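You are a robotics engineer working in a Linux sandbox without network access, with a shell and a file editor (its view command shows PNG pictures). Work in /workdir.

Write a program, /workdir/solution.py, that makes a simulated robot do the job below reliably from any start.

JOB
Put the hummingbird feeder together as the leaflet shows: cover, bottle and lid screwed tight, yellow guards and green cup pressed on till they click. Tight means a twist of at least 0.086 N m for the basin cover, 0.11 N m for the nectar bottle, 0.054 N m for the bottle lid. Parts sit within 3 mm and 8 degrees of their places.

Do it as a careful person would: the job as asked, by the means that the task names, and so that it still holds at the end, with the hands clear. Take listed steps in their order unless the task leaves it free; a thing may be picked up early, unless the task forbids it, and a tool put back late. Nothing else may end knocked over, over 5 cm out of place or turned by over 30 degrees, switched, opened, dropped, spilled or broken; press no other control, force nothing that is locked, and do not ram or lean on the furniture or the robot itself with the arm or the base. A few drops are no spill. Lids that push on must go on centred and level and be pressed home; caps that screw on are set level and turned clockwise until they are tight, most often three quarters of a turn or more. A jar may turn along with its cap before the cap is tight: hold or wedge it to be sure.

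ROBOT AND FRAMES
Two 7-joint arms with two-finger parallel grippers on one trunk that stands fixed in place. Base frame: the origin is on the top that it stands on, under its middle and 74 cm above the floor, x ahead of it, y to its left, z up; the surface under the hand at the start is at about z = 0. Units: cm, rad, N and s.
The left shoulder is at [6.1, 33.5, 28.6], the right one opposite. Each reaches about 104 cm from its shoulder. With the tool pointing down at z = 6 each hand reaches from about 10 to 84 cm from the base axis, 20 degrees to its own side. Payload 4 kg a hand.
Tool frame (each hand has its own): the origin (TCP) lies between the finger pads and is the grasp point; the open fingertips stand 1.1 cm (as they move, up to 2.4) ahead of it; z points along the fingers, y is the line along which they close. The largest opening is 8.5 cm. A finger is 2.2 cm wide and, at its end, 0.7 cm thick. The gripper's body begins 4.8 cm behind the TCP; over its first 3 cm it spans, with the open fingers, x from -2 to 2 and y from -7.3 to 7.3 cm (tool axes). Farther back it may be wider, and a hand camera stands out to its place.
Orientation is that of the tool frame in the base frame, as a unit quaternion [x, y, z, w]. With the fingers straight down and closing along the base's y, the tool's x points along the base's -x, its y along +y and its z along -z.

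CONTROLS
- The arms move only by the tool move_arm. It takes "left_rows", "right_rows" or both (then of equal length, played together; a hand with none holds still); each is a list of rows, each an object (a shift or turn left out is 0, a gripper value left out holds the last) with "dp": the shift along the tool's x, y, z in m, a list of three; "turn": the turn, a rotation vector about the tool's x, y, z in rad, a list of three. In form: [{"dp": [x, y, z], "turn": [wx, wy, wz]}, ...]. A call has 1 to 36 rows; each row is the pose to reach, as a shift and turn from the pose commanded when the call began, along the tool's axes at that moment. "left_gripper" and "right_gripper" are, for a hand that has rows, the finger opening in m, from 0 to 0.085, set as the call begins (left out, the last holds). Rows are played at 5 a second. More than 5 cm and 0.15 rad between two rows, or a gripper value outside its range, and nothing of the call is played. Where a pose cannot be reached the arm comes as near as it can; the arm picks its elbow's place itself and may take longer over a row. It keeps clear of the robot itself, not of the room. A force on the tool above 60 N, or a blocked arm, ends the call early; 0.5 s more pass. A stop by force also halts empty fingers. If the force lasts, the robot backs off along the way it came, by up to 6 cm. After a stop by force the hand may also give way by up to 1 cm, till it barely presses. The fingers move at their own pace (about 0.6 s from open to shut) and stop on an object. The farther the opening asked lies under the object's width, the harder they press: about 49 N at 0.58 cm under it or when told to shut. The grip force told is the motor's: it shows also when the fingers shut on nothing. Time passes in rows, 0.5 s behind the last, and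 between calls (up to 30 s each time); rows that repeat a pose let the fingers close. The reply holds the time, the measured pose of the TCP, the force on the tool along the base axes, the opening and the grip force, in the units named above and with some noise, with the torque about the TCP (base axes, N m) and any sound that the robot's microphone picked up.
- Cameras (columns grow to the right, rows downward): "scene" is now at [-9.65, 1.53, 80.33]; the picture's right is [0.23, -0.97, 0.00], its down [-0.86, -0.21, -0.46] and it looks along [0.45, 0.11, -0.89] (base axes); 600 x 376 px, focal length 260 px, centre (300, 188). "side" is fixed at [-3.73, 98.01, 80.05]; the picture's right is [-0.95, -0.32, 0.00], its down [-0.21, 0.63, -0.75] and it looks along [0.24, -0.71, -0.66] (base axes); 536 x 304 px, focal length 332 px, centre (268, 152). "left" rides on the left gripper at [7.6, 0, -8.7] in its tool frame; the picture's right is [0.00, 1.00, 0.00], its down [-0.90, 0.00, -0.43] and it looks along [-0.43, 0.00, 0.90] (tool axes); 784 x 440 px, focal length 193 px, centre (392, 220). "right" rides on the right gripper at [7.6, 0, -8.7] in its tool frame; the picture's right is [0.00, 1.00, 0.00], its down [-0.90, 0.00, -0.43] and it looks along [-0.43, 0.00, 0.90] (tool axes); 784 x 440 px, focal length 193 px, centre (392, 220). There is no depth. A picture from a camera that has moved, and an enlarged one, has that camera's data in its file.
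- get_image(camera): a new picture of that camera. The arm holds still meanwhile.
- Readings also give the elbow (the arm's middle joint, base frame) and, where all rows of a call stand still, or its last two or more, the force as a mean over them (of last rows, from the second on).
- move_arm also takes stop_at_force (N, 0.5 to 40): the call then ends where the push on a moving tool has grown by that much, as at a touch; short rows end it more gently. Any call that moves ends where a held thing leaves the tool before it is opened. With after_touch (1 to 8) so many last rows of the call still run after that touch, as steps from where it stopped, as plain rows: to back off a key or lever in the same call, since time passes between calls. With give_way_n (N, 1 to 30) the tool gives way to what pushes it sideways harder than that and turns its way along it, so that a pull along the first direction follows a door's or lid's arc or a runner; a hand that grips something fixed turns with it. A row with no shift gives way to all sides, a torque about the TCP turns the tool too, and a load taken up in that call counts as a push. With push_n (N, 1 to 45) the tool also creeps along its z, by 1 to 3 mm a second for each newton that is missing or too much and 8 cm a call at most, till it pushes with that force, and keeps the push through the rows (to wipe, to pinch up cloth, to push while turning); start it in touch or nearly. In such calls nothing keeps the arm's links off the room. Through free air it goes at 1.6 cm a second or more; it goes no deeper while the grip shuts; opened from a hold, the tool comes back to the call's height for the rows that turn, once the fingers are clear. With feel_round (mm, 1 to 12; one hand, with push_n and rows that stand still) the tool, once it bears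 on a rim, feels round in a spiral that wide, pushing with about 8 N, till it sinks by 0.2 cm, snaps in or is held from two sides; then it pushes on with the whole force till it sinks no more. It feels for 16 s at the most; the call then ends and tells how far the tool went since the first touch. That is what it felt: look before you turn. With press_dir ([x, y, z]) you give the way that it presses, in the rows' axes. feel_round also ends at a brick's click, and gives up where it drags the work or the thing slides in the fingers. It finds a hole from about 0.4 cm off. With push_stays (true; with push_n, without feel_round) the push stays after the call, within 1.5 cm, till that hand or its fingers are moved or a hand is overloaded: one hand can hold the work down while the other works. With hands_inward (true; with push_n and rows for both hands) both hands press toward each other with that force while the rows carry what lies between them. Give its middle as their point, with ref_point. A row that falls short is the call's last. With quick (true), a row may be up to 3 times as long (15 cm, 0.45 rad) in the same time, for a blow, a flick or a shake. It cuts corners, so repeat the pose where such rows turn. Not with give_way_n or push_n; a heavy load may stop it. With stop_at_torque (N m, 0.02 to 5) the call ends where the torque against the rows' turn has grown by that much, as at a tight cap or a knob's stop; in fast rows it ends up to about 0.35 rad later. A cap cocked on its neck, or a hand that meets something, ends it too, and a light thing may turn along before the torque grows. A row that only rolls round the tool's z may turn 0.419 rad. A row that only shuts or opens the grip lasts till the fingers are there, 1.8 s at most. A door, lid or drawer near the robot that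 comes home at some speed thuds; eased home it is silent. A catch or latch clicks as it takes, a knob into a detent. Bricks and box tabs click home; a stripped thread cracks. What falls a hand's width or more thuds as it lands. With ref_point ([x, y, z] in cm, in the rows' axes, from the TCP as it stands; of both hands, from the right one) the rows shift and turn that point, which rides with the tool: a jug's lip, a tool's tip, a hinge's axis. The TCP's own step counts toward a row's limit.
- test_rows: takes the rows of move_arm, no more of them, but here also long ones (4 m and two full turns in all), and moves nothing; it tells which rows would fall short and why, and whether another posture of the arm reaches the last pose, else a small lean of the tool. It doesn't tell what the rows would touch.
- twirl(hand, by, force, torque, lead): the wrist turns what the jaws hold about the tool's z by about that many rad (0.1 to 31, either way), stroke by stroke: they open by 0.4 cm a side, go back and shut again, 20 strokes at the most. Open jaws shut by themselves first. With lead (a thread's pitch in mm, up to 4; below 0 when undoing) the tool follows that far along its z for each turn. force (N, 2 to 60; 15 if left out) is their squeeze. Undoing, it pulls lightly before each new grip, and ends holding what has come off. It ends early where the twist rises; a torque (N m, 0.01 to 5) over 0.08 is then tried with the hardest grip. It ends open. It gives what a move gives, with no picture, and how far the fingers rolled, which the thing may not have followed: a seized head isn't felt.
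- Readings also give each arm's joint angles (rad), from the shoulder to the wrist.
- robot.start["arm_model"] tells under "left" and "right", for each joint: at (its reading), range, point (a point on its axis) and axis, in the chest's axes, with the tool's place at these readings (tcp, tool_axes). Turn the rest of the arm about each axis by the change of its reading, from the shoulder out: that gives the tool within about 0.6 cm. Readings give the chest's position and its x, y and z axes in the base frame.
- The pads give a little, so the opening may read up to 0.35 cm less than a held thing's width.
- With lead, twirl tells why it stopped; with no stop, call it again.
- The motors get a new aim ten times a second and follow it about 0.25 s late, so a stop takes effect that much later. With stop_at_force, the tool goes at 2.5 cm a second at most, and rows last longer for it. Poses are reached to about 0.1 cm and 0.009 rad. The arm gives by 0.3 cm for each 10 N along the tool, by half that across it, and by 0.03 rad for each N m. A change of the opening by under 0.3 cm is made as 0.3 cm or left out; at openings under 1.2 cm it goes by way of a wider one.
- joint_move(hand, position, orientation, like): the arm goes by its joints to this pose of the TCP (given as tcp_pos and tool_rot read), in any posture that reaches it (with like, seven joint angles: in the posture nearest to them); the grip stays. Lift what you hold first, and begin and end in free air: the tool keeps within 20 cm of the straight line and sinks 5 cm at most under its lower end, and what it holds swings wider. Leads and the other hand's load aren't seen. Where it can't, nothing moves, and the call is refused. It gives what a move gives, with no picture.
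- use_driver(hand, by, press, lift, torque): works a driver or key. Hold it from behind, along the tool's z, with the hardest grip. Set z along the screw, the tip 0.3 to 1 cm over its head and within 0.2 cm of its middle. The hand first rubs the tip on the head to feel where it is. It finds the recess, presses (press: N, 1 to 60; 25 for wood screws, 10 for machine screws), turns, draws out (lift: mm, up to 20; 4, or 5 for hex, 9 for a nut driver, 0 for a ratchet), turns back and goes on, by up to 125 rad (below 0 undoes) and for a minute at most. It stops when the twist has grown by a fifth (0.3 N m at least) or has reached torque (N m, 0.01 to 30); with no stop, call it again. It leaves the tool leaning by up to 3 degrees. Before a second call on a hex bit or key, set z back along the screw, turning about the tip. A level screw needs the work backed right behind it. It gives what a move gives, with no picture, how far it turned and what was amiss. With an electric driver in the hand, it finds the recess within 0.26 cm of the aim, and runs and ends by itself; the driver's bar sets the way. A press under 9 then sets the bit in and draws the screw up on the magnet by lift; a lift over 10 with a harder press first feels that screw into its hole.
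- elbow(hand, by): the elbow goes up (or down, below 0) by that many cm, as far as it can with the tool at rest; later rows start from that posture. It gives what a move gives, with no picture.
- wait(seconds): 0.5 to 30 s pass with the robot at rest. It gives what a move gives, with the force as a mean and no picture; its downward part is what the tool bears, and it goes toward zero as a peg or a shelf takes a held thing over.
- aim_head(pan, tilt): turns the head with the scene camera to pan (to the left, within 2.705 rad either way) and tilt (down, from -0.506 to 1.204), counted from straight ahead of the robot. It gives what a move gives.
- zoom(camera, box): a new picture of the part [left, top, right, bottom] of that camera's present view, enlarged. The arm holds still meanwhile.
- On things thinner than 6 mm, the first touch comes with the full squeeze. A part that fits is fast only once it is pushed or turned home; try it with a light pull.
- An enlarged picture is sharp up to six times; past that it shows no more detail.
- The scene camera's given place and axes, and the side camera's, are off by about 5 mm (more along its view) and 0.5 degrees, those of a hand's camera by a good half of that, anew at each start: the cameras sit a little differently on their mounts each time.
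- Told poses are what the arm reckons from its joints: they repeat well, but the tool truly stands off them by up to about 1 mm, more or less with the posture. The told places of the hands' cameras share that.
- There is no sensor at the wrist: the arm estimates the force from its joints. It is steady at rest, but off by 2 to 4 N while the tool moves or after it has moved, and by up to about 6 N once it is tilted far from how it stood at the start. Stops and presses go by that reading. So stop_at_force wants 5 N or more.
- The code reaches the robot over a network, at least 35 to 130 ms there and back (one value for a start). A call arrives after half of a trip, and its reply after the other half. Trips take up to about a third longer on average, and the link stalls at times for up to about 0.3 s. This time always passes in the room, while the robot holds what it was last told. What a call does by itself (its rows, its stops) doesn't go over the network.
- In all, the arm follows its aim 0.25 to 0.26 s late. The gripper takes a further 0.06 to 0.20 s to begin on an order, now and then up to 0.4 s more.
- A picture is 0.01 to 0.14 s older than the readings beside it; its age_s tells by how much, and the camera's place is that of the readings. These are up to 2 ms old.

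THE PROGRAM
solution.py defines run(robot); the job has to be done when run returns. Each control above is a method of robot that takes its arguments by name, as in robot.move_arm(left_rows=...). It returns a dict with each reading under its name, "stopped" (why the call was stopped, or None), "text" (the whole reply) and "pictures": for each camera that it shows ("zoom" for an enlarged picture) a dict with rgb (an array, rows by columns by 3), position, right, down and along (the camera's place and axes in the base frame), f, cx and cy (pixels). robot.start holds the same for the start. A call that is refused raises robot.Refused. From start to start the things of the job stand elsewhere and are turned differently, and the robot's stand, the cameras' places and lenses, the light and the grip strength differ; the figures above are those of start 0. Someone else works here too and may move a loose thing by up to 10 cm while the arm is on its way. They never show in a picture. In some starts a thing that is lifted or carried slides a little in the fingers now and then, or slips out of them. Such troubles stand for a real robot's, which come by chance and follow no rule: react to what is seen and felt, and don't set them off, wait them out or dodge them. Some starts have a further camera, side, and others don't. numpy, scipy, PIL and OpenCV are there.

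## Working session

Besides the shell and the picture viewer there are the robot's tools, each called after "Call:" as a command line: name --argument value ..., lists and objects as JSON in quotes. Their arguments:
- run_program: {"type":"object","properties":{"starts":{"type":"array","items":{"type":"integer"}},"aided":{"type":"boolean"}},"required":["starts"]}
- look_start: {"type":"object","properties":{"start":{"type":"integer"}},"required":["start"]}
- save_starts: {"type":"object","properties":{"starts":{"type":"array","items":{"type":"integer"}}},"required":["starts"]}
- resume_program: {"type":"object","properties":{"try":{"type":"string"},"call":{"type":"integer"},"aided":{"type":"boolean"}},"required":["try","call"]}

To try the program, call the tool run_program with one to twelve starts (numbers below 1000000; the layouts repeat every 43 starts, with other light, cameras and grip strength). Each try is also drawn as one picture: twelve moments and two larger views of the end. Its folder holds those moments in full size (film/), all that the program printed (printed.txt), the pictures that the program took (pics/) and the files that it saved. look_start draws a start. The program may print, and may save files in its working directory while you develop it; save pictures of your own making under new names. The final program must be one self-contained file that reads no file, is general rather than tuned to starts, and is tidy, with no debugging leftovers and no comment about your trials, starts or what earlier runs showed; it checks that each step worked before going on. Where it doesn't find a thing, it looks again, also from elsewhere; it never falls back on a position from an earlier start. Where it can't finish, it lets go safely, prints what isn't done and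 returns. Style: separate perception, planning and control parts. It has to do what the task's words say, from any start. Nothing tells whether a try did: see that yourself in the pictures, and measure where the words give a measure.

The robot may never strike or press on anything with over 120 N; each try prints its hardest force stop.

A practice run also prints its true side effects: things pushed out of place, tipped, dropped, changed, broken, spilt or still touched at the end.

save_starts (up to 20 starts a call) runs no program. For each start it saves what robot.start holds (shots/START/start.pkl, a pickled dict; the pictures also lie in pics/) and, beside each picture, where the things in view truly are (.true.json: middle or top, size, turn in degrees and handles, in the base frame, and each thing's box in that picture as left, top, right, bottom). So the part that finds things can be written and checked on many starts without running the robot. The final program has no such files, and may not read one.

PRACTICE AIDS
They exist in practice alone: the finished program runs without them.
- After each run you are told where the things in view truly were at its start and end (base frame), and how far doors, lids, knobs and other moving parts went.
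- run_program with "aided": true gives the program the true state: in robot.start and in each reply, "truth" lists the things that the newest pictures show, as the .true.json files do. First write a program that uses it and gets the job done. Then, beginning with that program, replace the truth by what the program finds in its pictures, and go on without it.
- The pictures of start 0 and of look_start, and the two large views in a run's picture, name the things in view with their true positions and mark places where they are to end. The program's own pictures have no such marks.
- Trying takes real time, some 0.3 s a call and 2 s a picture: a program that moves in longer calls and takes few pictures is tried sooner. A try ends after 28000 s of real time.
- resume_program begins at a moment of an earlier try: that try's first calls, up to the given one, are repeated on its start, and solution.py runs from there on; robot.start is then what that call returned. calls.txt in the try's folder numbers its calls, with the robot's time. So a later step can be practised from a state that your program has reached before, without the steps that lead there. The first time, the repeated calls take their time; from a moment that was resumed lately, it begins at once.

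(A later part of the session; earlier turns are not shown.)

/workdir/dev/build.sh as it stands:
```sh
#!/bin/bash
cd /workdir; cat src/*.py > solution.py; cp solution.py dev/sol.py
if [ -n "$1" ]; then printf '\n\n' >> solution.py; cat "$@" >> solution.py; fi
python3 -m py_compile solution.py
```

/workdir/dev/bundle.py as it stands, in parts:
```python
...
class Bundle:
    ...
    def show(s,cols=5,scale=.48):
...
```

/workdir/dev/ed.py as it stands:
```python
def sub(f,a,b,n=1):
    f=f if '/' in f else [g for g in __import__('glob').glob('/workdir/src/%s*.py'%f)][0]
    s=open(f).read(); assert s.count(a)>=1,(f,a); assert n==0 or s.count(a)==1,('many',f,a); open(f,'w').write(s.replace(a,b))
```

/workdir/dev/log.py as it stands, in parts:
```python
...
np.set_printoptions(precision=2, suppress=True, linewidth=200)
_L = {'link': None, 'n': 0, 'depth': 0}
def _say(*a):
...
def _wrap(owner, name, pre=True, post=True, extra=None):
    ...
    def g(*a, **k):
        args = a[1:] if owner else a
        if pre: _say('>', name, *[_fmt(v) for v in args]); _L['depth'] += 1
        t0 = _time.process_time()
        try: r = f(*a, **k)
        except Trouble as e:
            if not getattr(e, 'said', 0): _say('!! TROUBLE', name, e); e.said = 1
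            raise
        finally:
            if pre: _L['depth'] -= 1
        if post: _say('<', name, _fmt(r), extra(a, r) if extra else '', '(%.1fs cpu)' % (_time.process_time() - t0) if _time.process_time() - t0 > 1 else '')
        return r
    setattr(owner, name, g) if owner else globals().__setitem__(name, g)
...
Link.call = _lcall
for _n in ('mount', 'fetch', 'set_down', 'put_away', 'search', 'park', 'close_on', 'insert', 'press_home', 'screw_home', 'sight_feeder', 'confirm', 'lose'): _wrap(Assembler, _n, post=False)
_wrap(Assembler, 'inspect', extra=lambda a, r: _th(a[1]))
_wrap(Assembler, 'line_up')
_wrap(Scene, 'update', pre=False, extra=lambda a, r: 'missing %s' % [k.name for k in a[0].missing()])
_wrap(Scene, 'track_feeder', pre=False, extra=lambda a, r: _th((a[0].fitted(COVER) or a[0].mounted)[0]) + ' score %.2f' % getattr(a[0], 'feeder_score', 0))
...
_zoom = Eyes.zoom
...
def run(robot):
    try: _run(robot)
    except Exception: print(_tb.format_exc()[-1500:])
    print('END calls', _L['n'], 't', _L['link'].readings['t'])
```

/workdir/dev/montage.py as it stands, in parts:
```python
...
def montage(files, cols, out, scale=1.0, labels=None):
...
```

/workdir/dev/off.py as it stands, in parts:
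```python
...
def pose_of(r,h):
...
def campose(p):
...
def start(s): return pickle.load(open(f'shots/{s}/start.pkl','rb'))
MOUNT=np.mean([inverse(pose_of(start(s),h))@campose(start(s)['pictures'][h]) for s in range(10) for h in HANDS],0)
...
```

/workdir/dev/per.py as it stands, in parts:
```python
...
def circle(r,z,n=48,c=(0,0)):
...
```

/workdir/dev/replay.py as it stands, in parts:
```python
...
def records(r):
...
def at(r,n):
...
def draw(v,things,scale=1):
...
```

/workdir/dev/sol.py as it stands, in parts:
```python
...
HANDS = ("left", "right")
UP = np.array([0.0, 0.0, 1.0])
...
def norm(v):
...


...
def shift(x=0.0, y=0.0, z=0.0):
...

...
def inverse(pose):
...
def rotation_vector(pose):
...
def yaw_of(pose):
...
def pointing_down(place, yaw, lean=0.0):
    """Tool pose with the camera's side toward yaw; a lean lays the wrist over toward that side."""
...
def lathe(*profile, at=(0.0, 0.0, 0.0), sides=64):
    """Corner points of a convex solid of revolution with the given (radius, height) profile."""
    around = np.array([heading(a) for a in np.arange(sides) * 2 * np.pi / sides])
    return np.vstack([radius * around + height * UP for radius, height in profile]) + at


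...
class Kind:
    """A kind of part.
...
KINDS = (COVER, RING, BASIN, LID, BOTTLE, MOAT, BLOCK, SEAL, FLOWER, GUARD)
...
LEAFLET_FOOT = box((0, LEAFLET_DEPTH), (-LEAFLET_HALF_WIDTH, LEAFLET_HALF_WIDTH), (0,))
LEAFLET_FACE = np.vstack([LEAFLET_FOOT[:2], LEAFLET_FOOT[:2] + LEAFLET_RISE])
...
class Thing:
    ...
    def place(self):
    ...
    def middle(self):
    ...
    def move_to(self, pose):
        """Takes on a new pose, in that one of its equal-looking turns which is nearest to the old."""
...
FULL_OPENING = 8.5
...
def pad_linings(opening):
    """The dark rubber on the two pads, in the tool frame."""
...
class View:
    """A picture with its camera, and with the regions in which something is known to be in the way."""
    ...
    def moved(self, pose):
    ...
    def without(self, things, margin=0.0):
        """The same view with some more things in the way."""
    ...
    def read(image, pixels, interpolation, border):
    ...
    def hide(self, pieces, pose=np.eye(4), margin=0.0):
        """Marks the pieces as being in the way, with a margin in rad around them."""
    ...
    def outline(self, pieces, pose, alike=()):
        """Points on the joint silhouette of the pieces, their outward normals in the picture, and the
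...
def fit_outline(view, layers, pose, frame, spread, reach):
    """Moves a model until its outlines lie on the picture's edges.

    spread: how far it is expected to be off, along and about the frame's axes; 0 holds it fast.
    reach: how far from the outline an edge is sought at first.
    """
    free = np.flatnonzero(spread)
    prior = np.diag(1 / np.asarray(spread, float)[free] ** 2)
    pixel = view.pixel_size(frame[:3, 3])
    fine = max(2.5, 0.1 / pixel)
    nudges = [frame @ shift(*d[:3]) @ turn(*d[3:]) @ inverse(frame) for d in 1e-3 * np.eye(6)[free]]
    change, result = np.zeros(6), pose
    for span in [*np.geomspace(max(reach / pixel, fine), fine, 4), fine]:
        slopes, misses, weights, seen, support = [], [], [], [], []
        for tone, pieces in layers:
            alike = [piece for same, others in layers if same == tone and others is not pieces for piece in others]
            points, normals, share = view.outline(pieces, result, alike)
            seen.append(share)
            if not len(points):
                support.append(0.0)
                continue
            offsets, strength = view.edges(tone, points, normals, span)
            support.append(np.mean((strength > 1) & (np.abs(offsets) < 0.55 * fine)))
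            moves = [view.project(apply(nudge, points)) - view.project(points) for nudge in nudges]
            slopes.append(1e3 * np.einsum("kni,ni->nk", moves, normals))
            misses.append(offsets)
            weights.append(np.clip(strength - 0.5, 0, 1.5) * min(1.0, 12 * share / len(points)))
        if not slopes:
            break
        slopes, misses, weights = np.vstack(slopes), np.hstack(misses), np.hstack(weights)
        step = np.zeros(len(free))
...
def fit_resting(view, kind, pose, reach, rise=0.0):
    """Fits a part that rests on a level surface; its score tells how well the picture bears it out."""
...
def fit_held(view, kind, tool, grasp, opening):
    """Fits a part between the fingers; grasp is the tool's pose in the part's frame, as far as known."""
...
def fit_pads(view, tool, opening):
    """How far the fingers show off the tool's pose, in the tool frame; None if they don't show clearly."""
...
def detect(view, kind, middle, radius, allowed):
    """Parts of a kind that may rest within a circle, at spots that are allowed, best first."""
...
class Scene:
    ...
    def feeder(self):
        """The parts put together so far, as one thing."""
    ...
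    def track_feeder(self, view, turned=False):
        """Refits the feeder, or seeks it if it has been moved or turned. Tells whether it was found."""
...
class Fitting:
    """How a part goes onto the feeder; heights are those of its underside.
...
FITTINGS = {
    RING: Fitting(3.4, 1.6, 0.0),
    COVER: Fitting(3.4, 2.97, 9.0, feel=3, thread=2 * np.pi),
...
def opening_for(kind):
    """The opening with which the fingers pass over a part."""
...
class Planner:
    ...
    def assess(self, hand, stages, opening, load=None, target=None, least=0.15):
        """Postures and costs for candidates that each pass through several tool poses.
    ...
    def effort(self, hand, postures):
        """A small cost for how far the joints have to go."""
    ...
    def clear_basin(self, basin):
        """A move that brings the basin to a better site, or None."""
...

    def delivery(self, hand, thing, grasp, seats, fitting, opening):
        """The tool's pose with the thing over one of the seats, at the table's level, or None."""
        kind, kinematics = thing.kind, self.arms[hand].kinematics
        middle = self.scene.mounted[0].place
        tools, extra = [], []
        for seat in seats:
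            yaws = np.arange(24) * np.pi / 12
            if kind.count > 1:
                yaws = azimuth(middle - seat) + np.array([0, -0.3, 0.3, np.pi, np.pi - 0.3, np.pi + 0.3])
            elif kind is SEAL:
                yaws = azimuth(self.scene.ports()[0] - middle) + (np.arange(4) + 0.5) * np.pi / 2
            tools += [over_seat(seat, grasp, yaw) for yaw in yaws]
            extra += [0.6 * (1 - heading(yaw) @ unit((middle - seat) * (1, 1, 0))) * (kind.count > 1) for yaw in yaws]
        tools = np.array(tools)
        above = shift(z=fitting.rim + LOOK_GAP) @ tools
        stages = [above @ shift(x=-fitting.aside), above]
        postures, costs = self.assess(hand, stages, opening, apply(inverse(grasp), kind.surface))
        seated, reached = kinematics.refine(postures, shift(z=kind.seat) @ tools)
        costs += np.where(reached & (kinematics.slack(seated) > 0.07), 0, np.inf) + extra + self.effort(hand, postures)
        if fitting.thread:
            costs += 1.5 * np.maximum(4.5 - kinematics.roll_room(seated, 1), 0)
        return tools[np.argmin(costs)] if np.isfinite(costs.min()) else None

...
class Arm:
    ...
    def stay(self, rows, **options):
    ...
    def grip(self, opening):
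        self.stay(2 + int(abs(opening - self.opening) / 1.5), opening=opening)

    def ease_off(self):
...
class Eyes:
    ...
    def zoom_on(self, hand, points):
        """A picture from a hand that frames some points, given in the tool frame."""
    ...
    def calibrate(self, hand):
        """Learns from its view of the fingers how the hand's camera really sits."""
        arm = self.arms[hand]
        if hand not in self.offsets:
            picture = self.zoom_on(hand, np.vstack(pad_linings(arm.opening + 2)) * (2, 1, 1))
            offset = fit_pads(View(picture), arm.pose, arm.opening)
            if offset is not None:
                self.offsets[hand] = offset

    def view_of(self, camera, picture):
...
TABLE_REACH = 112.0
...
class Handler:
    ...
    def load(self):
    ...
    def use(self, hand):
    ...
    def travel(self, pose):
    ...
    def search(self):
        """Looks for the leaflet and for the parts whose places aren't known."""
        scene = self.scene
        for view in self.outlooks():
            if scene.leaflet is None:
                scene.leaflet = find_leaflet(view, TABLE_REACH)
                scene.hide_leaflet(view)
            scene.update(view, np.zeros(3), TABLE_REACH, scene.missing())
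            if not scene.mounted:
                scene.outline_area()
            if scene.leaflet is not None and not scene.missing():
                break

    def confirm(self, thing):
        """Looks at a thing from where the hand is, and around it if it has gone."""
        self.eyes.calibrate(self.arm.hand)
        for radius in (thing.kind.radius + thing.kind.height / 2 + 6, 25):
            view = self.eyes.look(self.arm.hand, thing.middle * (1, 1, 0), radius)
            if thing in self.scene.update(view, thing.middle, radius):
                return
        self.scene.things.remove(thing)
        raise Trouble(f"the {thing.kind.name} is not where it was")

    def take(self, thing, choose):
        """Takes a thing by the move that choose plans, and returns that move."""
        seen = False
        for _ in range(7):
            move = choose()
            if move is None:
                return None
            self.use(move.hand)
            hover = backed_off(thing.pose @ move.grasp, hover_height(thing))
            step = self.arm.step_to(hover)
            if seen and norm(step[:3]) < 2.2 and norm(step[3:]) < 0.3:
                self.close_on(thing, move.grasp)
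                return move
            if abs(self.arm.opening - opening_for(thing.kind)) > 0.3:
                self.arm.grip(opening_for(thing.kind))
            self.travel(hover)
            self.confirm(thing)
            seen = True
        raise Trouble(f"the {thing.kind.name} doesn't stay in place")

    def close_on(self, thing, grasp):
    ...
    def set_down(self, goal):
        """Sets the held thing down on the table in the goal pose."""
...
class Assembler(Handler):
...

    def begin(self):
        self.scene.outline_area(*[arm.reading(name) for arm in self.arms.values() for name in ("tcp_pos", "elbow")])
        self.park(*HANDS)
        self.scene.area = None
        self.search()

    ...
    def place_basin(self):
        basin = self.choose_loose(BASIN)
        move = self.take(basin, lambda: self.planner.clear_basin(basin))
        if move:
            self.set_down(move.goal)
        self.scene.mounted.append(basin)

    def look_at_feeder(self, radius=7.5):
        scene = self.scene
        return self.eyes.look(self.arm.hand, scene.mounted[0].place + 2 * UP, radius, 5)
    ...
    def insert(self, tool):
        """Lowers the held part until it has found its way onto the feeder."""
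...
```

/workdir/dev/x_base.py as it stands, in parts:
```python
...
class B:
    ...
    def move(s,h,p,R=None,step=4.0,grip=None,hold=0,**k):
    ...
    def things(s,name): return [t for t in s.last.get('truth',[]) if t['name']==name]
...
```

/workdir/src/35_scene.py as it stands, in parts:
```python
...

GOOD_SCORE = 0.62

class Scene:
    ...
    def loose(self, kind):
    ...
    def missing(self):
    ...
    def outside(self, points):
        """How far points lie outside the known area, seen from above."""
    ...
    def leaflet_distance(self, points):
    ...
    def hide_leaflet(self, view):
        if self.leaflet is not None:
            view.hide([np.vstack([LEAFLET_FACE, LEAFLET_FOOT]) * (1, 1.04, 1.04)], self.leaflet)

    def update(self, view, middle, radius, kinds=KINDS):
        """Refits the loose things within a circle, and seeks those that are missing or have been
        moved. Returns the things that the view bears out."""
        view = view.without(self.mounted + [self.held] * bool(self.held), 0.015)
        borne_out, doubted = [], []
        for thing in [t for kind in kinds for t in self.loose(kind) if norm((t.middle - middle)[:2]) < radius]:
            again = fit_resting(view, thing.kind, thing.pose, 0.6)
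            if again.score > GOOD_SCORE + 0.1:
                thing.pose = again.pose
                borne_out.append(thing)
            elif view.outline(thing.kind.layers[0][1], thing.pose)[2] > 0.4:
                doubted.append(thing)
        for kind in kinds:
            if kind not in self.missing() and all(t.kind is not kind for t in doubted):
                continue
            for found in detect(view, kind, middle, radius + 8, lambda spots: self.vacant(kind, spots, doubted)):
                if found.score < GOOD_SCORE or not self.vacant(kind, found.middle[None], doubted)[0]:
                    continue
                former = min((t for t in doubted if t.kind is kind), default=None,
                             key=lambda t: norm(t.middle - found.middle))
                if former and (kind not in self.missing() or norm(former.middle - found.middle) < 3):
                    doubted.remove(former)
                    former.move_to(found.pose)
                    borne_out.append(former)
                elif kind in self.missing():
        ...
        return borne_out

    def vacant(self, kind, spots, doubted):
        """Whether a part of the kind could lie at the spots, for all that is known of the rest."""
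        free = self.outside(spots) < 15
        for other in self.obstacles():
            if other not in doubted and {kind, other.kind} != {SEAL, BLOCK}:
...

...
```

```bash
cd /workdir && python3 - <<'E'
import sys; sys.path.insert(0,'dev')
from ed import sub
sub('30','fine = max(2.5, 0.1 / pixel)','fine = max(2.5, 0.13 / pixel)')
sub('30','np.abs(offsets) < 0.55 * fine','np.abs(offsets) < 0.65 * fine')
s=open('src/35_scene.py').read()
a=s.index('    def update(self'); b=s.index('    def vacant(')
s=s[:a]+'''    def update(self, view, middle, radius):
        """Refits the loose things within a circle, and seeks those that are missing or have been
        moved. Returns the things that the view bears out."""
        view = view.without(self.mounted + [self.held] * bool(self.held), 0.015)
        borne_out, doubted = [], []
        for thing in [t for kind in KINDS for t in self.loose(kind) if norm((t.middle - middle)[:2]) < radius]:
            again = fit_resting(view, thing.kind, thing.pose, 0.6)
            if again.score > SURE_SCORE:
                thing.pose = again.pose
                borne_out.append(thing)
            elif view.outline(thing.kind.layers[0][1], thing.pose)[2] > 0.4:
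                doubted.append(thing)
        return borne_out + self.seek(view, middle, radius + 8, doubted)

    def seek(self, view, middle, radius, doubted):
        """Seeks missing things, and doubted ones anew, within a circle. Returns those that it finds."""
        finds = []
        for kind in KINDS:
            if kind not in self.missing() and all(t.kind is not kind for t in doubted):
                continue
            for found in detect(view, kind, middle, radius, lambda spots: self.vacant(kind, spots, doubted)):
                former = min((t for t in doubted if t.kind is kind), default=None,
                             key=lambda t: norm(t.middle - found.middle))
                near = former and norm(former.middle - found.middle) < 3
                if found.score < (GOOD_SCORE if near else SURE_SCORE):
                    continue
                if not self.vacant(kind, found.middle[None], doubted)[0]:
                    continue
                if near or former and kind not in self.missing():
                    doubted.remove(former)
                    former.move_to(found.pose)
                    finds.append(former)
                elif kind in self.missing():
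                    self.things.append(found)
                    finds.append(found)
        return finds

'''+s[b:]
open('src/35_scene.py','w').write(s)
sub('35','GOOD_SCORE = 0.62','GOOD_SCORE, SURE_SCORE = 0.62, 0.75')
sub('35','free = self.outside(spots) < 15\n','free = (self.outside(spots) < 15) & (self.leaflet_distance(spots) > 0)\n')
sub('35','view.hide([np.vstack([LEAFLET_FACE, LEAFLET_FOOT]) * (1, 1.04, 1.04)], self.leaflet)','view.hide([np.vstack([LEAFLET_FACE, LEAFLET_FOOT])], self.leaflet, 0.015)')
sub('55','scene.update(view, np.zeros(3), TABLE_REACH, scene.missing())','scene.seek(view.without(scene.mounted, 0.015), np.zeros(3), TABLE_REACH, [])')
sub('55','''        self.eyes.calibrate(self.arm.hand)
        for radius''','''        for radius''')
sub('55','''            self.travel(hover)
            self.confirm(thing)
            seen = True
''','''            self.travel(hover)
            self.eyes.calibrate(move.hand)
            self.confirm(thing)
            seen = True
''')
sub('50','''        if hand not in self.offsets:
            picture = self.zoom_on(hand, np.vstack(pad_linings(arm.opening + 2)) * (2, 1, 1))
            offset = fit_pads(View(picture), arm.pose, arm.opening)
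            if offset is not None:
                self.offsets[hand] = offset
''','''        if hand in self.offsets:
            return
        opening = arm.opening
        arm.grip(FULL_OPENING)
        picture = self.zoom_on(hand, np.vstack(pad_linings(FULL_OPENING + 1.5)) * (2, 1, 1))
        offset = fit_pads(View(picture), arm.pose, arm.opening)
        if offset is not None:
            self.offsets[hand] = offset
        arm.grip(opening)
''')
sub('50','''        self.stay(2 + int(abs(opening - self.opening) / 1.5), opening=opening)
''','''        if abs(opening - self.opening) > 0.3:
            self.stay(2 + int(abs(opening - self.opening) / 1.5), opening=opening)
''')
sub('55','''            if abs(self.arm.opening - opening_for(thing.kind)) > 0.3:
                self.arm.grip(opening_for(thing.kind))
''','''            self.arm.grip(opening_for(thing.kind))
''')
sub('55','''        self.scene.things.remove(thing)
        self.scene.update(self.eyes''','''        self.scene.things.remove(thing)
        self.arm.grip(opening_for(thing.kind))
        self.scene.update(self.eyes''')
sub('60','''    def begin(self):
''','''    def begin(self):
        for hand in HANDS:
            self.eyes.calibrate(hand)
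''')
sub('60','''        move = self.take(basin, lambda: self.planner.clear_basin(basin))
        if move:
            self.set_down(move.goal)
        self.scene.mounted.append(basin)
''','''        move = self.take(basin, lambda: self.planner.clear_basin(basin))
        if move:
            self.set_down(move.goal)
        else:
            self.visit(basin)
        self.scene.mounted.append(basin)
''')
sub('55','''    def take(self, thing, choose):''','''    def visit(self, thing):
        """Takes a close look at a thing."""
        hand, pose = self.planner.viewpoint(thing.middle)
        self.use(hand)
        self.travel(pose)
        self.eyes.calibrate(hand)
        self.confirm(thing)

    def take(self, thing, choose):''')
sub('45','''    def delivery(self''','''    def viewpoint(self, place):
        """The hand and the tool's pose from which a camera best looks down on a place."""
        poses = np.array([pointing_down(place + rise * UP, yaw) @ shift(x=-6) for rise in (10, 18, 28)
                          for yaw in np.arange(12) * np.pi / 6])
        best = []
        for hand in HANDS:
            postures, costs = self.assess(hand, [poses], FULL_OPENING)
            costs += self.effort(hand, postures) + 0.1 * poses[:, 2, 3]
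            best.append((costs.min(), hand, poses[np.argmin(costs)]))
        return min(best, key=lambda choice: choice[0])[1:]

    def delivery(self''')
sub('45','RING: Fitting(3.4, 1.6, 0.0)','RING: Fitting(3.4, 1.6, 11.0)')
sub('dev/log.py',"_wrap(Scene, 'update'","_wrap(Scene, 'seek', pre=False)\n_wrap(Scene, 'update'")
sub('dev/log.py',"'close_on', 'insert'","'visit', 'close_on', 'insert'")
sub('dev/log.py',"'search', 'park', ","'search', ")
sub('dev/log.py',"        if post: _say(","        if post and not (name == 'seek' and (not r or _L['inupd'])): _say(")
sub('dev/log.py',"        t0 = _time.process_time()\n","        t0 = _time.process_time()\n        if name == 'update': _L['inupd'] = 1\n")
sub('dev/log.py',"            if pre: _L['depth'] -= 1\n","            if pre: _L['depth'] -= 1\n            if name == 'update': _L['inupd'] = 0\n")
sub('dev/log.py',"'depth': 0}","'depth': 0, 'inupd': 0}")
sub('dev/log.py',"    print('END calls', _L['n'], 't', _L['link'].readings['t'])","    print('\\n'.join(['.' * 150] * 14)); print('TROUBLES', _L.get('troubles', [])[:12]); print('END calls', _L['n'], 't', _L['link'].readings['t'], 'mounted', len(_L['asm'].scene.mounted))")
sub('dev/log.py',"e.said = 1","e.said = 1; _L.setdefault('troubles', []).append('%d %s' % (_L['n'], e))")
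sub('dev/log.py',"['.' * 150] * 14","[' ' * 150] * 20")
E
dev/build.sh dev/log.py
```

```text
(no output)
```

Call:
run_program --starts '[0]' --aided true

```text
start 0: the program ran to its end; ended at 354 s after 200 calls; force stops 0; side effects: none; picture: runs/045_start0/film.png
truly, at the start (base frame, cm): feeder basin middle [32.6, 19.2, 1.7], turned -111.0 degrees; perch ring middle [36.8, 41.0, 0.5], turned 106.0 degrees; port flower middle [51.0, -4.2, 0.4], turned 167.0 degrees; port flower middle [26.0, -25.6, 0.4], turned -123.0 degrees; port flower middle [52.5, -13.0, 0.4], turned -135.0 degrees; port flower middle [27.4, 2.6, 0.4], turned 2.0 degrees; seal ring middle [43.2, 3.5, 1.5], turned -79.0 degrees; basin cover middle [30.6, 60.6, 1.5], turned 168.0 degrees; bee guard middle [36.5, 8.0, 0.7], turned 98.0 degrees; bee guard middle [22.5, 6.1, 0.7], turned -76.0 degrees; bee guard middle [27.3, 7.9, 0.7], turned 96.0 degrees; nectar bottle middle [46.4, -31.1, 2.6], turned 13.0 degrees; bottle lid middle [39.9, -7.5, 1.2], turned -120.0 degrees; ant moat middle [24.1, -17.0, 2.4], turned 40.0 degrees; drying block middle [43.2, 3.5, 0.7], turned -79.0 degrees; leaflet middle [61.6, 25.0, 13.3], turned -94.0 degrees
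truly, at the end (base frame, cm): feeder basin middle [33.4, 20.3, 1.7], turned -160.0 degrees; perch ring middle [33.5, 20.2, 2.1], turned 60.0 degrees; port flower middle [31.9, -0.1, 0.4], turned 121.0 degrees; port flower middle [26.0, -25.6, 0.4], turned -123.0 degrees; port flower middle [52.5, -13.0, 0.4], turned -135.0 degrees; port flower middle [37.5, 21.8, 4.2], turned -84.0 degrees; seal ring middle [43.2, 3.5, 1.5], turned -79.0 degrees; basin cover middle [33.4, 20.3, 4.0], turned 110.0 degrees; bee guard middle [36.5, 8.0, 0.7], turned 98.0 degrees; bee guard middle [22.5, 6.1, 0.7], turned -76.0 degrees; bee guard middle [27.3, 7.9, 0.7], turned 96.0 degrees; nectar bottle middle [46.4, -31.1, 2.6], turned 13.0 degrees; bottle lid middle [39.9, -7.5, 1.2], turned -120.0 degrees; ant moat middle [24.1, -17.0, 2.4], turned 40.0 degrees
                                                                               
                                                                                                                                                      
                                                                                                                                                      
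                                                                                                                                                      
                                                                                                                                                      
                                                                                                                                                      
                                                                                                                                                      
                                                                                                                                                      
                                                                                                                                                      
                                                                                                                                                      
                                                                                                                                                      
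                                                                                                                                                      
                                                                                                                                                      
TROUBLES ["89 the port flower doesn't find its way onto the feeder", "91 the port flower doesn't show between the fingers", "115 the port flower doesn't find its way onto the feeder", "117 the port flower doesn't show between the fingers", "154 the port flower doesn't show between the fingers", "156 the port flower doesn't show between the fingers", "172 the port flower doesn't show between the fingers", "174 the port flower doesn't show between the fingers", "190 the port flower doesn't show between the fingers", "192 the port flower doesn't show between the fingers"]
END calls 200 t 353.7 mounted 4
```

```bash
cd /workdir && cat > dev/show.sh <<'E'
#!/bin/bash
# show.sh run from to  : log lines of calls from..to
f=$(ls -d /workdir/runs/$(printf %03d $1)_*)/printed.txt
awk -v a=$2 -v b=$3 '{ if ($1 ~ /^[0-9]+$/) n=$1; if (n>=a && n<=b && NF) print }' $f | sed -E 's/  +/ /g; s/stopped in row/stop r/; s/the commanded pose is now the measured one//; s/\(left hand\)|\(right hand\)//' | cut -c1-${4:-200}
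E
chmod +x dev/show.sh; dev/show.sh 45 0 8 | grep pads; dev/show.sh 45 33 92
```

```text
 1 0.0 < fit_pads P([0.05 0.11 0.38] y-0) 
 2 0.0 < fit_pads P([0.05 0.34 0.17] y-0) 
 33 58.1 . l J [41.2, 8.39, 7.46] F [0.0, -0.4, 0.1] Tz 0.09 w 0.69 g 47.9 q3,7 0.026 -2.147 
 34 58.1 < track_feeder True basin [32.43 19.18] z0.00 y0 t0.0 s1.00 TRUE [32.6, 19.2] y-111.0 t0 z[0.0, 3.4] score 0.00 
 34 58.1 < fit_held ring [32.81 8.35] z4.98 y60 t1.3 s0.67 TRUE [32.9, 8.4] y106.0 t0 z[4.8, 5.9] in tool [-0.04 -8.4 2.49] was [ 0.03 -8.38 2.56] rot [ 0.44 1. -0.3 ] 
 34 58.1 < line_up P([40.82 19.21 2.49] y90) 
 34 58.1 > insert P([40.82 19.21 2.49] y90)
 35 59.9 . l 5r [40.8, 19.27, 7.47] F [-0.4, -1.8, 0.1] Tz 0.03 w 0.69 g 47.9 q3,7 0.035 -1.929 
 36 60.9 . l 2r [40.8, 19.1, 6.22] F [-0.8, -0.6, 1.1] Tz 0.01 w 0.69 g 47.8 q3,7 0.028 -1.915 
 37 62.4 . l 5r [40.8, 19.22, 6.24] F [-0.3, -1.2, -0.2] Tz -0.01 w 0.69 g 47.5 q3,7 0.002 -1.939 
 38 65.2 . l 11r {'stop_at_force': 6} [40.81, 19.18, 4.21] F [0.0, -1.3, 3.8] Tz -0.04 w 0.69 g 47.6 q3,7 0.002 -1.932 
 39 66.3 . l 2r {'gripper': 0.0155} [40.79, 19.18, 4.08] F [-0.5, -1.3, 2.2] Tz 0.05 w 1.61 g 0.1 q3,7 0.002 -1.932 
 40 67.7 . l 4r [40.82, 19.18, 8.64] F [-0.7, -1.0, 0.6] Tz -0.34 w 1.61 g 0.1 q3,7 0.009 -1.929 
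 40 67.7 > inspect ring [32.41 19.16] z1.60 y60 t0.0 s0.80 TRUE [32.5, 19.2] y106.0 t0 z[1.6, 2.6]
 41 67.7 < track_feeder True basin [32.39 19.19] z0.00 y0 t0.0 s1.00 TRUE [32.6, 19.2] y-111.0 t0 z[0.0, 3.4] score 0.00 
 41 67.7 < inspect None ring [32.26 19.17] z1.60 y61 t0.0 s0.80 TRUE [32.5, 19.2] y106.0 t0 z[1.6, 2.6] 
 41 67.7 > mount basin cover
 41 67.7 > fetch cover [30.74 61.51] z0.00 y78 t0.0 s1.00 TRUE [30.6, 60.6] y168.0 t0 z[0.0, 2.9]
 41 67.7 < next_move Move(left c0.4 lean0 goal None) 
 42 69.4 . l 3r {'gripper': 0.0345} [40.8, 19.19, 8.62] F [-0.9, -0.9, 0.6] Tz -0.33 w 3.47 g 0.2 q3,7 0.009 -1.929 
 43 73.6 . l J [30.73, 61.55, 9.8] F [-0.4, -1.9, 0.5] Tz 0.0 w 3.47 g 0.0 q3,7 0.024 -0.752 
 43 73.6 > confirm cover [30.74 61.51] z0.00 y78 t0.0 s1.00 TRUE [30.6, 60.6] y168.0 t0 z[0.0, 2.9]
 44 73.6 < update 
 cover [30.42 60.43] z0.00 y78 t0.0 s1.00 TRUE [30.6, 60.6] y168.0 t0 z[0.0, 2.9] missing [] 
 44 73.6 < next_move Move(left c0.0 lean0 goal None) 
 44 73.6 > close_on cover [30.42 60.43] z0.00 y78 t0.0 s1.00 TRUE [30.6, 60.6] y168.0 t0 z[0.0, 2.9] P([0. 0. 3.84] y15)
 45 74.5 . l 1r [30.35, 60.38, 9.85] F [0.6, -0.7, 2.0] Tz -0.02 w 3.47 g 0.0 q3,7 0.023 -0.754 
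 46 76.9 . l 9r {'stop_at_force': 12} [30.47, 60.39, 5.43] F [-0.8, -0.8, 2.5] Tz 0.04 w 3.47 g 0.1 q3,7 0.023 -0.747 
 47 78.3 . l 4r {'stop_at_force': 10} [30.41, 60.42, 3.88] F [-1.3, -2.4, 2.5] Tz 0.04 w 3.47 g 0.1 q3,7 0.023 -0.742 
 48 80.2 . l 6r {'gripper': 0.017} [30.44, 60.45, 3.92] F [-1.1, -2.2, 3.6] Tz 0.06 w 2.55 g 47.7 q3,7 0.026 -0.745 
 49 81.8 . l 5r [30.36, 60.41, 9.83] F [-0.3, 0.1, -0.2] Tz -0.26 w 2.55 g 47.7 q3,7 0.035 -0.74 
 49 81.8 > line_up
 49 81.8 > sight_feeder P([32.38 19.21 3.92] y90)
 50 87.0 . l J [32.41, 10.18, 11.8] F [0.0, -0.9, 0.7] Tz -0.06 w 2.55 g 48.0 q3,7 0.037 -2.248 
 51 88.0 . l J [32.37, 10.18, 8.77] F [-1.4, -1.4, 0.8] Tz 0.03 w 2.55 g 48.7 q3,7 0.035 -2.243 
 52 88.0 < track_feeder True basin [32.72 19.33] z0.00 y0 t0.0 s1.00 TRUE [32.6, 19.2] y-111.0 t0 z[0.0, 3.4] score 0.00 
 52 88.0 < fit_held cover [32.24 10.19] z4.91 y76 t0.2 s0.92 TRUE [32.4, 10.2] y166.0 t0 z[4.8, 7.8] in tool [ 0.02 -0.11 3.86] was [-0.02 0.01 3.92] rot [ 0.21 -0.01 -0.52] 
 52 88.0 < line_up P([32.83 19.31 3.86] y90) 
 52 88.0 > insert P([32.83 19.31 3.86] y90)
 53 89.5 . l 4r [32.8, 19.38, 8.79] F [-1.0, -1.4, 0.8] Tz 0.06 w 2.55 g 48.8 q3,7 0.044 -1.998 
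 54 90.5 . l 2r [32.85, 19.28, 7.63] F [0.0, -0.6, 1.1] Tz -0.04 w 2.55 g 48.1 q3,7 0.045 -2.002 
 55 92.2 . l 5r {'stop_at_force': 6} [32.9, 19.26, 7.23] F [0.2, 0.1, 1.7] Tz 0.03 w 2.55 g 48.5 q3,7 0.04 -1.993 stop r 5 : the force on the tool changed by as much as was asked; the commanded pose n
 56 93.4 . l 3r {'stop_at_force': 6} [32.88, 19.22, 7.26] F [-0.5, 0.0, 2.3] Tz -0.04 w 2.55 g 47.7 q3,7 0.047 -2.0 stop r 3 : the force on the tool changed by as much as was asked; the commanded pose
 57 110.6 . l 4r {'push_n': 9, 'feel_round': 3} [32.51, 19.18, 6.83] F [-2.2, 1.3, 10.1] Tz -0.03 w 2.55 g 47.9 q3,7 0.079 -1.998 the left tool went since the first touch: [-0.41, -0.07, -0.39]
 58 111.7 . l 3r {'push_n': 3} [32.52, 19.1, 6.86] F [-1.5, 0.4, 2.3] Tz 0.04 w 2.55 g 48.4 q3,7 0.086 -2.012 
 58 111.7 > screw_home
 59 119.4 . l 25r {'push_n': 15, 'stop_at_torque': 0.8} [32.82, 18.95, 6.49] F [0.7, 0.5, 14.1] Tz -0.04 w 2.55 g 48.4 q3,7 -1.044 1.328 
 60 120.5 . l 3r {'push_n': 3} [32.6, 19.02, 6.53] F [-0.4, -0.9, 1.4] Tz -0.09 w 2.55 g 48.0 q3,7 -1.045 1.33 
 61 120.5 < track_ring 0.10 ring [32.68 19.12] z1.60 y66 t0.0 s0.80 TRUE [32.6, 19.0] y111.0 t0 z[1.6, 2.7] 
 62 121.9 . l 2r {'gripper': 0.0345} [32.57, 19.03, 6.43] F [0.0, -0.9, 0.3] Tz -0.05 w 3.45 g 0.1 q3,7 -1.042 1.326 
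 63 122.6 . l 1r [32.68, 18.93, 6.55] F [-0.9, -1.2, 1.1] Tz 0.01 w 3.45 g 0.1 q3,7 -1.061 1.374 
 64 126.2 . l 13r [32.65, 19.0, 6.57] F [-0.5, -0.9, 1.0] Tz -0.08 w 3.45 g 0.0 q3,7 0.403 -1.34 
 65 128.3 . l 6r {'gripper': 0.017} [32.7, 18.98, 6.57] F [0.3, -1.9, 1.8] Tz -0.01 w 2.55 g 48.7 q3,7 0.403 -1.34 
 66 133.0 . l 14r {'push_n': 15, 'stop_at_torque': 0.8} [32.77, 18.81, 6.45] F [-0.6, -1.9, 17.3] Tz 0.41 w 2.55 g 47.8 q3,7 -0.265 0.265 
 67 134.2 . l 3r {'push_n': 3} [32.61, 18.99, 6.43] F [-1.0, -2.1, 1.4] Tz -0.14 w 2.55 g 47.9 q3,7 -0.271 0.278 
 68 134.2 < track_ring -0.48 ring [32.69 19.07] z1.60 y39 t0.0 s0.80 TRUE [32.8, 18.9] y83.0 t0 z[1.6, 2.6] 
 69 135.5 . l 2r {'gripper': 0.0345} [32.61, 18.99, 6.42] F [-0.7, -1.3, 0.9] Tz -0.13 w 3.45 g 0.1 q3,7 -0.271 0.278 
 70 136.9 . l 4r [32.61, 18.96, 10.92] F [-0.7, -0.8, 0.3] Tz 0.05 w 3.45 g 0.1 q3,7 -0.358 0.358 
 70 136.9 > inspect cover [32.58 19.02] z2.58 y41 t0.0 s1.00 TRUE [32.7, 18.9] y134.0 t0 z[2.6, 5.5]
 71 136.9 < track_feeder True cover [32.44 18.84] z2.58 y44 t0.0 s1.00 TRUE [32.7, 18.9] y134.0 t0 z[2.6, 5.5] score 0.00 
 71 136.9 < inspect None cover [32.44 18.84] z2.58 y44 t0.0 s1.00 TRUE [32.7, 18.9] y134.0 t0 z[2.6, 5.5] 
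 71 136.9 > mount port flower
 71 136.9 > fetch flower [28.05 3.25] z-0.00 y0 t0.0 s1.00 TRUE [27.4, 2.6] y2.0 t0 z[0.0, 0.8]
 71 136.9 < next_move Move(left c0.3 lean0 goal None) 
 72 139.7 . l J [28.09, 3.19, 8.5] F [-0.2, -1.3, -0.3] Tz 0.02 w 3.45 g 0.1 q3,7 -0.016 0.089 
 72 139.7 > confirm flower [28.05 3.25] z-0.00 y0 t0.0 s1.00 TRUE [27.4, 2.6] y2.0 t0 z[0.0, 0.8]
 73 139.7 < update 
 guard [27.19 8.3 ] z0.00 y0 t0.0 s1.00 TRUE [27.3, 7.9] y96.0 t0 z[0.0, 1.4]
 guard [27.19 8.3 ] z0.00 y0 t0.0 s1.00 TRUE [27.3, 7.9] y96.0 t0 z[0.0, 1.4]
 flower [27.26 2.83] z0.00 y1 t0.0 s1.00 TRUE [27.4, 2.6] y2.0 t0 z[0.0, 0.8] missing [] 
 73 139.7 < next_move Move(left c0.0 lean0 goal None) 
 73 139.7 > close_on flower [27.26 2.83] z0.00 y1 t0.0 s1.00 TRUE [27.4, 2.6] y2.0 t0 z[0.0, 0.8] P([0. 0. 2.48] y-60)
 74 140.8 . l 1r [27.22, 2.9, 8.46] F [0.0, -1.1, 0.9] Tz -0.12 w 3.45 g 0.1 q3,7 -0.012 0.056 
 75 143.1 . l 9r {'stop_at_force': 12} [27.23, 2.83, 4.04] F [-1.0, -1.0, 0.7] Tz 0.18 w 3.45 g 0.0 q3,7 -0.019 0.059 
 76 144.5 . l 4r {'stop_at_force': 10} [27.25, 2.77, 2.46] F [-0.7, 0.0, 1.1] Tz 0.09 w 3.45 g 0.1 q3,7 -0.01 0.051 
 77 146.7 . l 6r {'gripper': 0.0182} [27.25, 2.78, 2.57] F [-0.7, -0.6, 1.4] Tz 0.0 w 2.69 g 47.8 q3,7 -0.012 0.051 
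 78 148.2 . l 5r [27.28, 2.84, 8.44] F [-0.7, -2.0, 0.6] Tz 0.04 w 2.69 g 48.2 q3,7 -0.016 0.04 
 78 148.2 > line_up
 78 148.2 > sight_feeder P([35.59 21.86 2.57] y-121)
 79 154.1 . l J [36.72, 23.77, 12.46] F [-1.4, -0.9, 0.9] Tz 0.0 w 2.69 g 48.1 q3,7 -0.023 1.806 
 80 155.2 . l J [36.68, 23.74, 9.37] F [-0.7, -1.9, 1.2] Tz 0.01 w 2.69 g 48.1 q3,7 -0.024 1.796 
 81 155.2 < track_feeder True cover [32.54 18.75] z2.58 y44 t0.0 s1.00 TRUE [32.7, 18.9] y134.0 t0 z[2.6, 5.5] score 0.00 
 81 155.2 < fit_held flower [36.64 23.67] z6.81 y-61 t0.3 s0.71 TRUE [36.6, 23.5] y-60.0 t0 z[6.8, 7.6] in tool [ 0.08 -0. 2.56] was [-0.04 -0. 2.57] rot [ 0. -0.11 -0.01] 
 81 155.2 < line_up P([35.76 21.87 2.56] y-121) 
 81 155.2 > insert P([35.76 21.87 2.56] y-121)
 82 156.2 . l 1r [35.72, 21.92, 9.53] F [-1.0, 0.0, 0.8] Tz -0.05 w 2.69 g 47.6 q3,7 -0.033 1.742 
 83 157.1 . l 2r [35.8, 21.81, 8.38] F [-0.2, -0.7, 2.2] Tz 0.2 w 2.69 g 48.6 q3,7 -0.033 1.737 
 84 158.7 . l 5r [35.78, 21.88, 8.34] F [-0.8, -0.3, 0.5] Tz 0.08 w 2.69 g 48.1 q3,7 -0.03 1.726 
 85 160.0 . l 10r {'stop_at_force': 6} [35.84, 21.83, 7.95] F [0.1, -1.3, 1.8] Tz 0.14 w 2.69 g 47.8 q3,7 -0.03 1.724 stop r 4 : the force on the tool changed by as much as was asked; the commanded po
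 86 161.1 . l 8r {'stop_at_force': 6} [35.85, 21.83, 7.95] F [-0.2, -1.2, 1.4] Tz 0.13 w 2.69 g 47.8 q3,7 -0.031 1.724 stop r 3 : the force on the tool changed by as much as was asked; the commanded p
 87 178.3 . l 4r {'push_n': 9, 'feel_round': 4} [35.79, 21.88, 7.91] F [-2.2, -0.6, 9.5] Tz 0.04 w 2.71 g 48.6 q3,7 -0.044 1.679 the left tool went since the first touch: [-0.09, 0.01, -0.05]
 88 179.5 . l 3r {'push_n': 3} [35.72, 21.98, 7.93] F [-0.7, -1.1, 1.9] Tz -0.06 w 2.71 g 47.8 q3,7 -0.052 1.698 
 89 180.6 . l 3r [35.79, 21.83, 9.43] F [-1.1, -0.7, 0.6] Tz -0.34 w 2.71 g 47.8 q3,7 -0.059 1.696 
 89 180.6 !! TROUBLE insert the port flower doesn't find its way onto the feeder
 89 180.6 > mount port flower
 89 180.6 > line_up
 89 180.6 > sight_feeder P([35.76 21.87 2.56] y-121)
 90 181.4 . l 1r [36.84, 23.82, 9.39] F [-0.3, -1.3, 1.4] Tz 0.12 w 2.71 g 48.0 q3,7 -0.08 1.796 
 91 181.4 < track_feeder True cover [32.9 19.46] z2.58 y34 t0.0 s1.00 TRUE [33.1, 19.6] y124.0 t0 z[2.6, 5.5] score 0.00 
 91 181.4 < fit_held flower [36.78 23.72] z6.83 y-61 t0.4 s0.52 TRUE [36.8, 23.6] y-60.0 t2 z[6.8, 7.7] in tool [ 0.09 -0. 2.56] was [ 0.08 -0. 2.56] rot [ 0. -0.03 -0.03] 
 91 181.4 !! TROUBLE sight_feeder the port flower doesn't show between the fingers
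 91 181.4 > put_away
 91 181.4 > set_down P([44. 32. 0.] y0)
 92 184.5 . l J [43.92, 32.12, 7.61] F [-0.8, -1.8, 1.4] Tz 0.03 w 2.71 g 48.0 q3,7 0.019 1.066 
```

```bash
cd /workdir && cat > /tmp/a.py <<'E'
import sys; sys.path.insert(0,'dev')
from replay import *
ims=[]
for n in (52,81,73):
    v,sc,d=at(45,n); tool,_,w=d['arms'][d['camera']]; things=[]
    if sc.held:
        sc.track_feeder(v.without([sc.held],0.01)); things=[sc.feeder(),fit_held(v,sc.held.kind,tool,d['grasp'],w)]
    else: things=sc.update(v,tool[:3,3],8)
    things.append(Thing(Kind('p',[('dark',pad_linings(w))],[],()),tool))
    ims.append(draw(v,things))
Z=sorted(glob.glob('runs/045_start0/pics/*_zoom.png')); st=start(0); v=View(load(Z[0])); T=pose_of(st,'left'); off=fit_pads(v,T,8.51)
ims.append(draw(v,[Thing(Kind('p',[('dark',pad_linings(8.51))],[],()),T@off)]))
montage(ims,2,'view/m.png')
E
python3 /tmp/a.py
```

```text
(no output)
```

View /workdir/view/m.png

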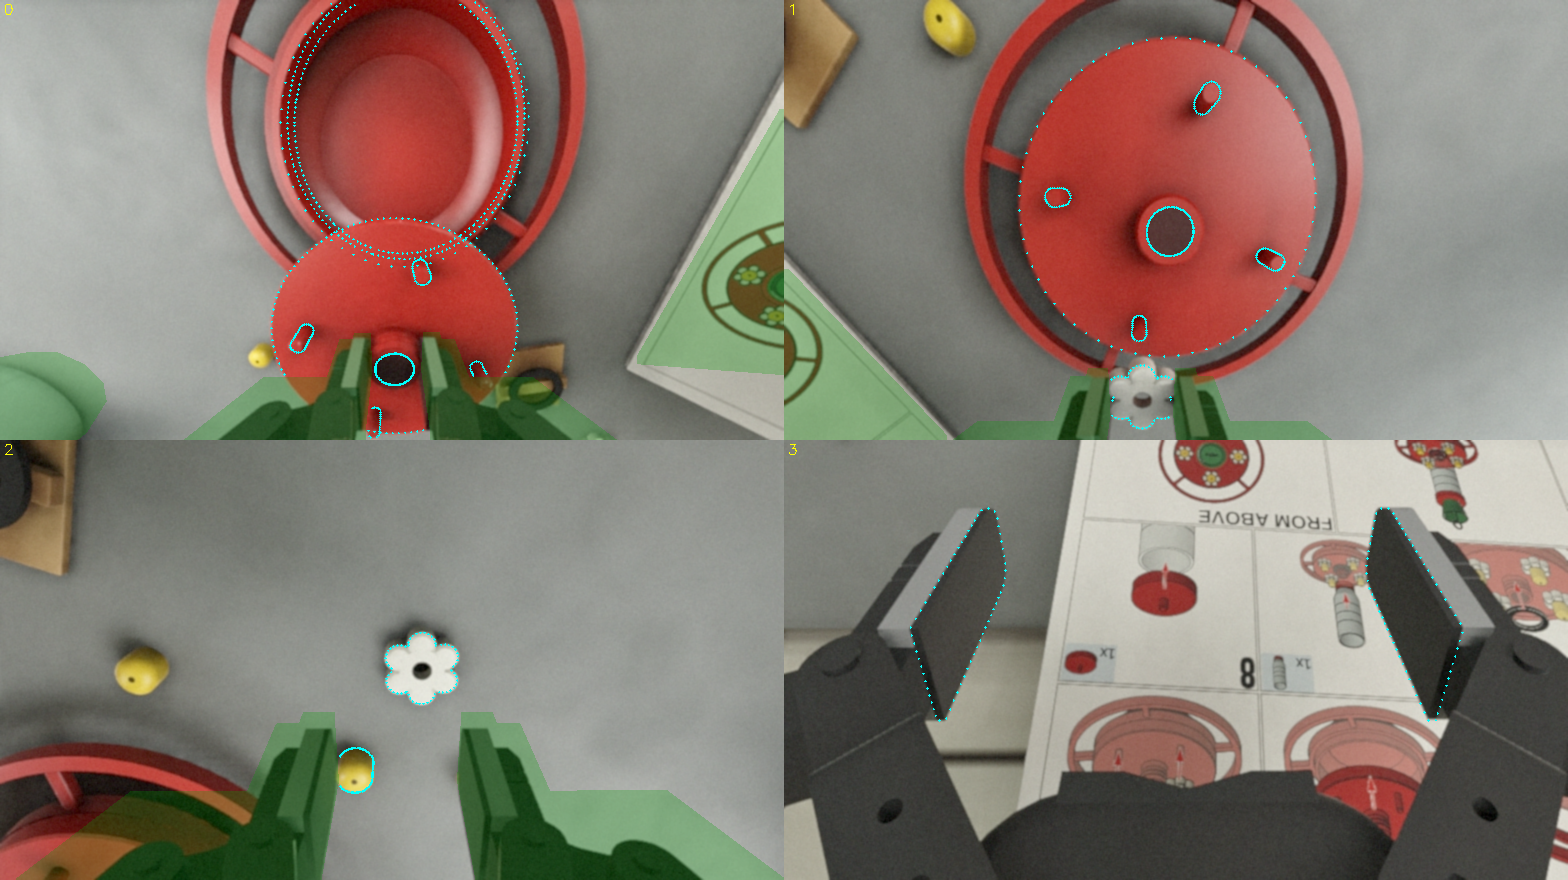

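```bash
cd /workdir && cat > /tmp/a.py <<'E'
import sys; sys.path.insert(0,'dev')
from replay import *
np.set_printoptions(precision=3,suppress=True,linewidth=200)
Z=sorted(glob.glob('runs/045_start0/pics/*_zoom.png'))
for d in records(45)[:30]:
    if d['camera']!='left' or d['shape']!=(440,784): continue
    p=load(Z[d['last_zoom']-1]); tool,q,w=d['arms']['left']; M=inverse(tool)@campose(p)
    v=View(p); off=fit_pads(v,tool,w)
    print(d['n'],'yaw %4.0f'%np.degrees(yaw_of(tool)),'w',w,'told',M[:3,3],rotation_vector(inverse(MOUNT)@M),'pads',None if off is None else off[:3,3], 'f',p['f'])
E
python3 /tmp/a.py
```

```text
26 yaw   91 w 1.56 told [ 7.693 -0.051 -8.649] [ 0.001 -0.    -0.001] pads [-0.157 -0.023  0.545] f 247.6
34 yaw   90 w 0.69 told [ 7.683 -0.053 -8.653] [ 0.001 -0.001 -0.001] pads None f 248.3
41 yaw   90 w 1.61 told [ 7.685 -0.062 -8.642] [0.001 0.    0.   ] pads [-0.265 -0.03   0.622] f 321.6
44 yaw   94 w 3.47 told [ 7.719 -0.056 -8.651] [ 0.001 -0.001 -0.002] pads [-0.019 -0.037  0.382] f 278.4
52 yaw   90 w 2.55 told [ 7.698 -0.065 -8.641] [-0.001  0.001  0.   ] pads [-0.44  -0.026  0.791] f 273.9
61 yaw -167 w 2.55 told [ 7.726  0.094 -8.634] [-0.  0. -0.] pads [-0.409  0.131  0.82 ] f 293.8
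68 yaw  -62 w 2.55 told [ 7.547  0.062 -8.649] [-0.     0.    -0.003] pads None f 281.2
71 yaw  -62 w 3.45 told [ 7.585  0.021 -8.664] [-0.     0.002 -0.002] pads [-0.204  0.082  0.42 ] f 479.7
73 yaw  -60 w 3.45 told [ 7.515  0.06  -8.628] [ 0.    -0.001 -0.001] pads [-0.271  0.087  0.479] f 488.0
81 yaw -121 w 2.69 told [ 7.609  0.079 -8.697] [ 0.002  0.002 -0.001] pads [-0.506  0.134  0.471] f 331.7
91 yaw -121 w 2.71 told [ 7.591  0.07  -8.662] [-0.     0.001 -0.002] pads [-0.597  0.119  0.115] f 330.4
93 yaw  -60 w 2.71 told [ 7.559  0.032 -8.621] [ 0.001  0.    -0.   ] pads None f 283.0
98 yaw  -60 w 3.56 told [ 7.555 -0.001 -8.653] [-0. -0. -0.] pads [-0.227  0.031  0.421] f 505.4
100 yaw  -60 w 3.56 told [ 7.52   0.044 -8.648] [ 0.001 -0.001 -0.001] pads [-0.246  0.071  0.434] f 488.0
107 yaw -131 w 2.69 told [ 7.64   0.095 -8.64 ] [-0.    -0.    -0.002] pads [-0.502  0.13   0.151] f 330.4
117 yaw -131 w 2.71 told [ 7.64   0.105 -8.656] [-0.001  0.    -0.002] pads None f 329.1
119 yaw  -60 w 2.71 told [ 7.556  0.029 -8.657] [ 0.001 -0.     0.   ] pads None f 281.2
124 yaw  -60 w 3.56 told [ 7.508  0.03  -8.66 ] [ 0.    -0.    -0.001] pads [-0.266  0.06   0.415] f 505.4
126 yaw  -60 w 3.56 told [ 7.525  0.023 -8.662] [ 0.001  0.    -0.001] pads [-0.238  0.055  0.42 ] f 485.2
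133 yaw -144 w 2.69 told [ 7.634  0.132 -8.64 ] [ 0.001 -0.001 -0.001] pads None f 329.1
143 yaw -144 w 3.56 told [ 7.631  0.113 -8.616] [ 0.     0.    -0.001] pads [-0.163  0.144  0.421] f 359.8
```

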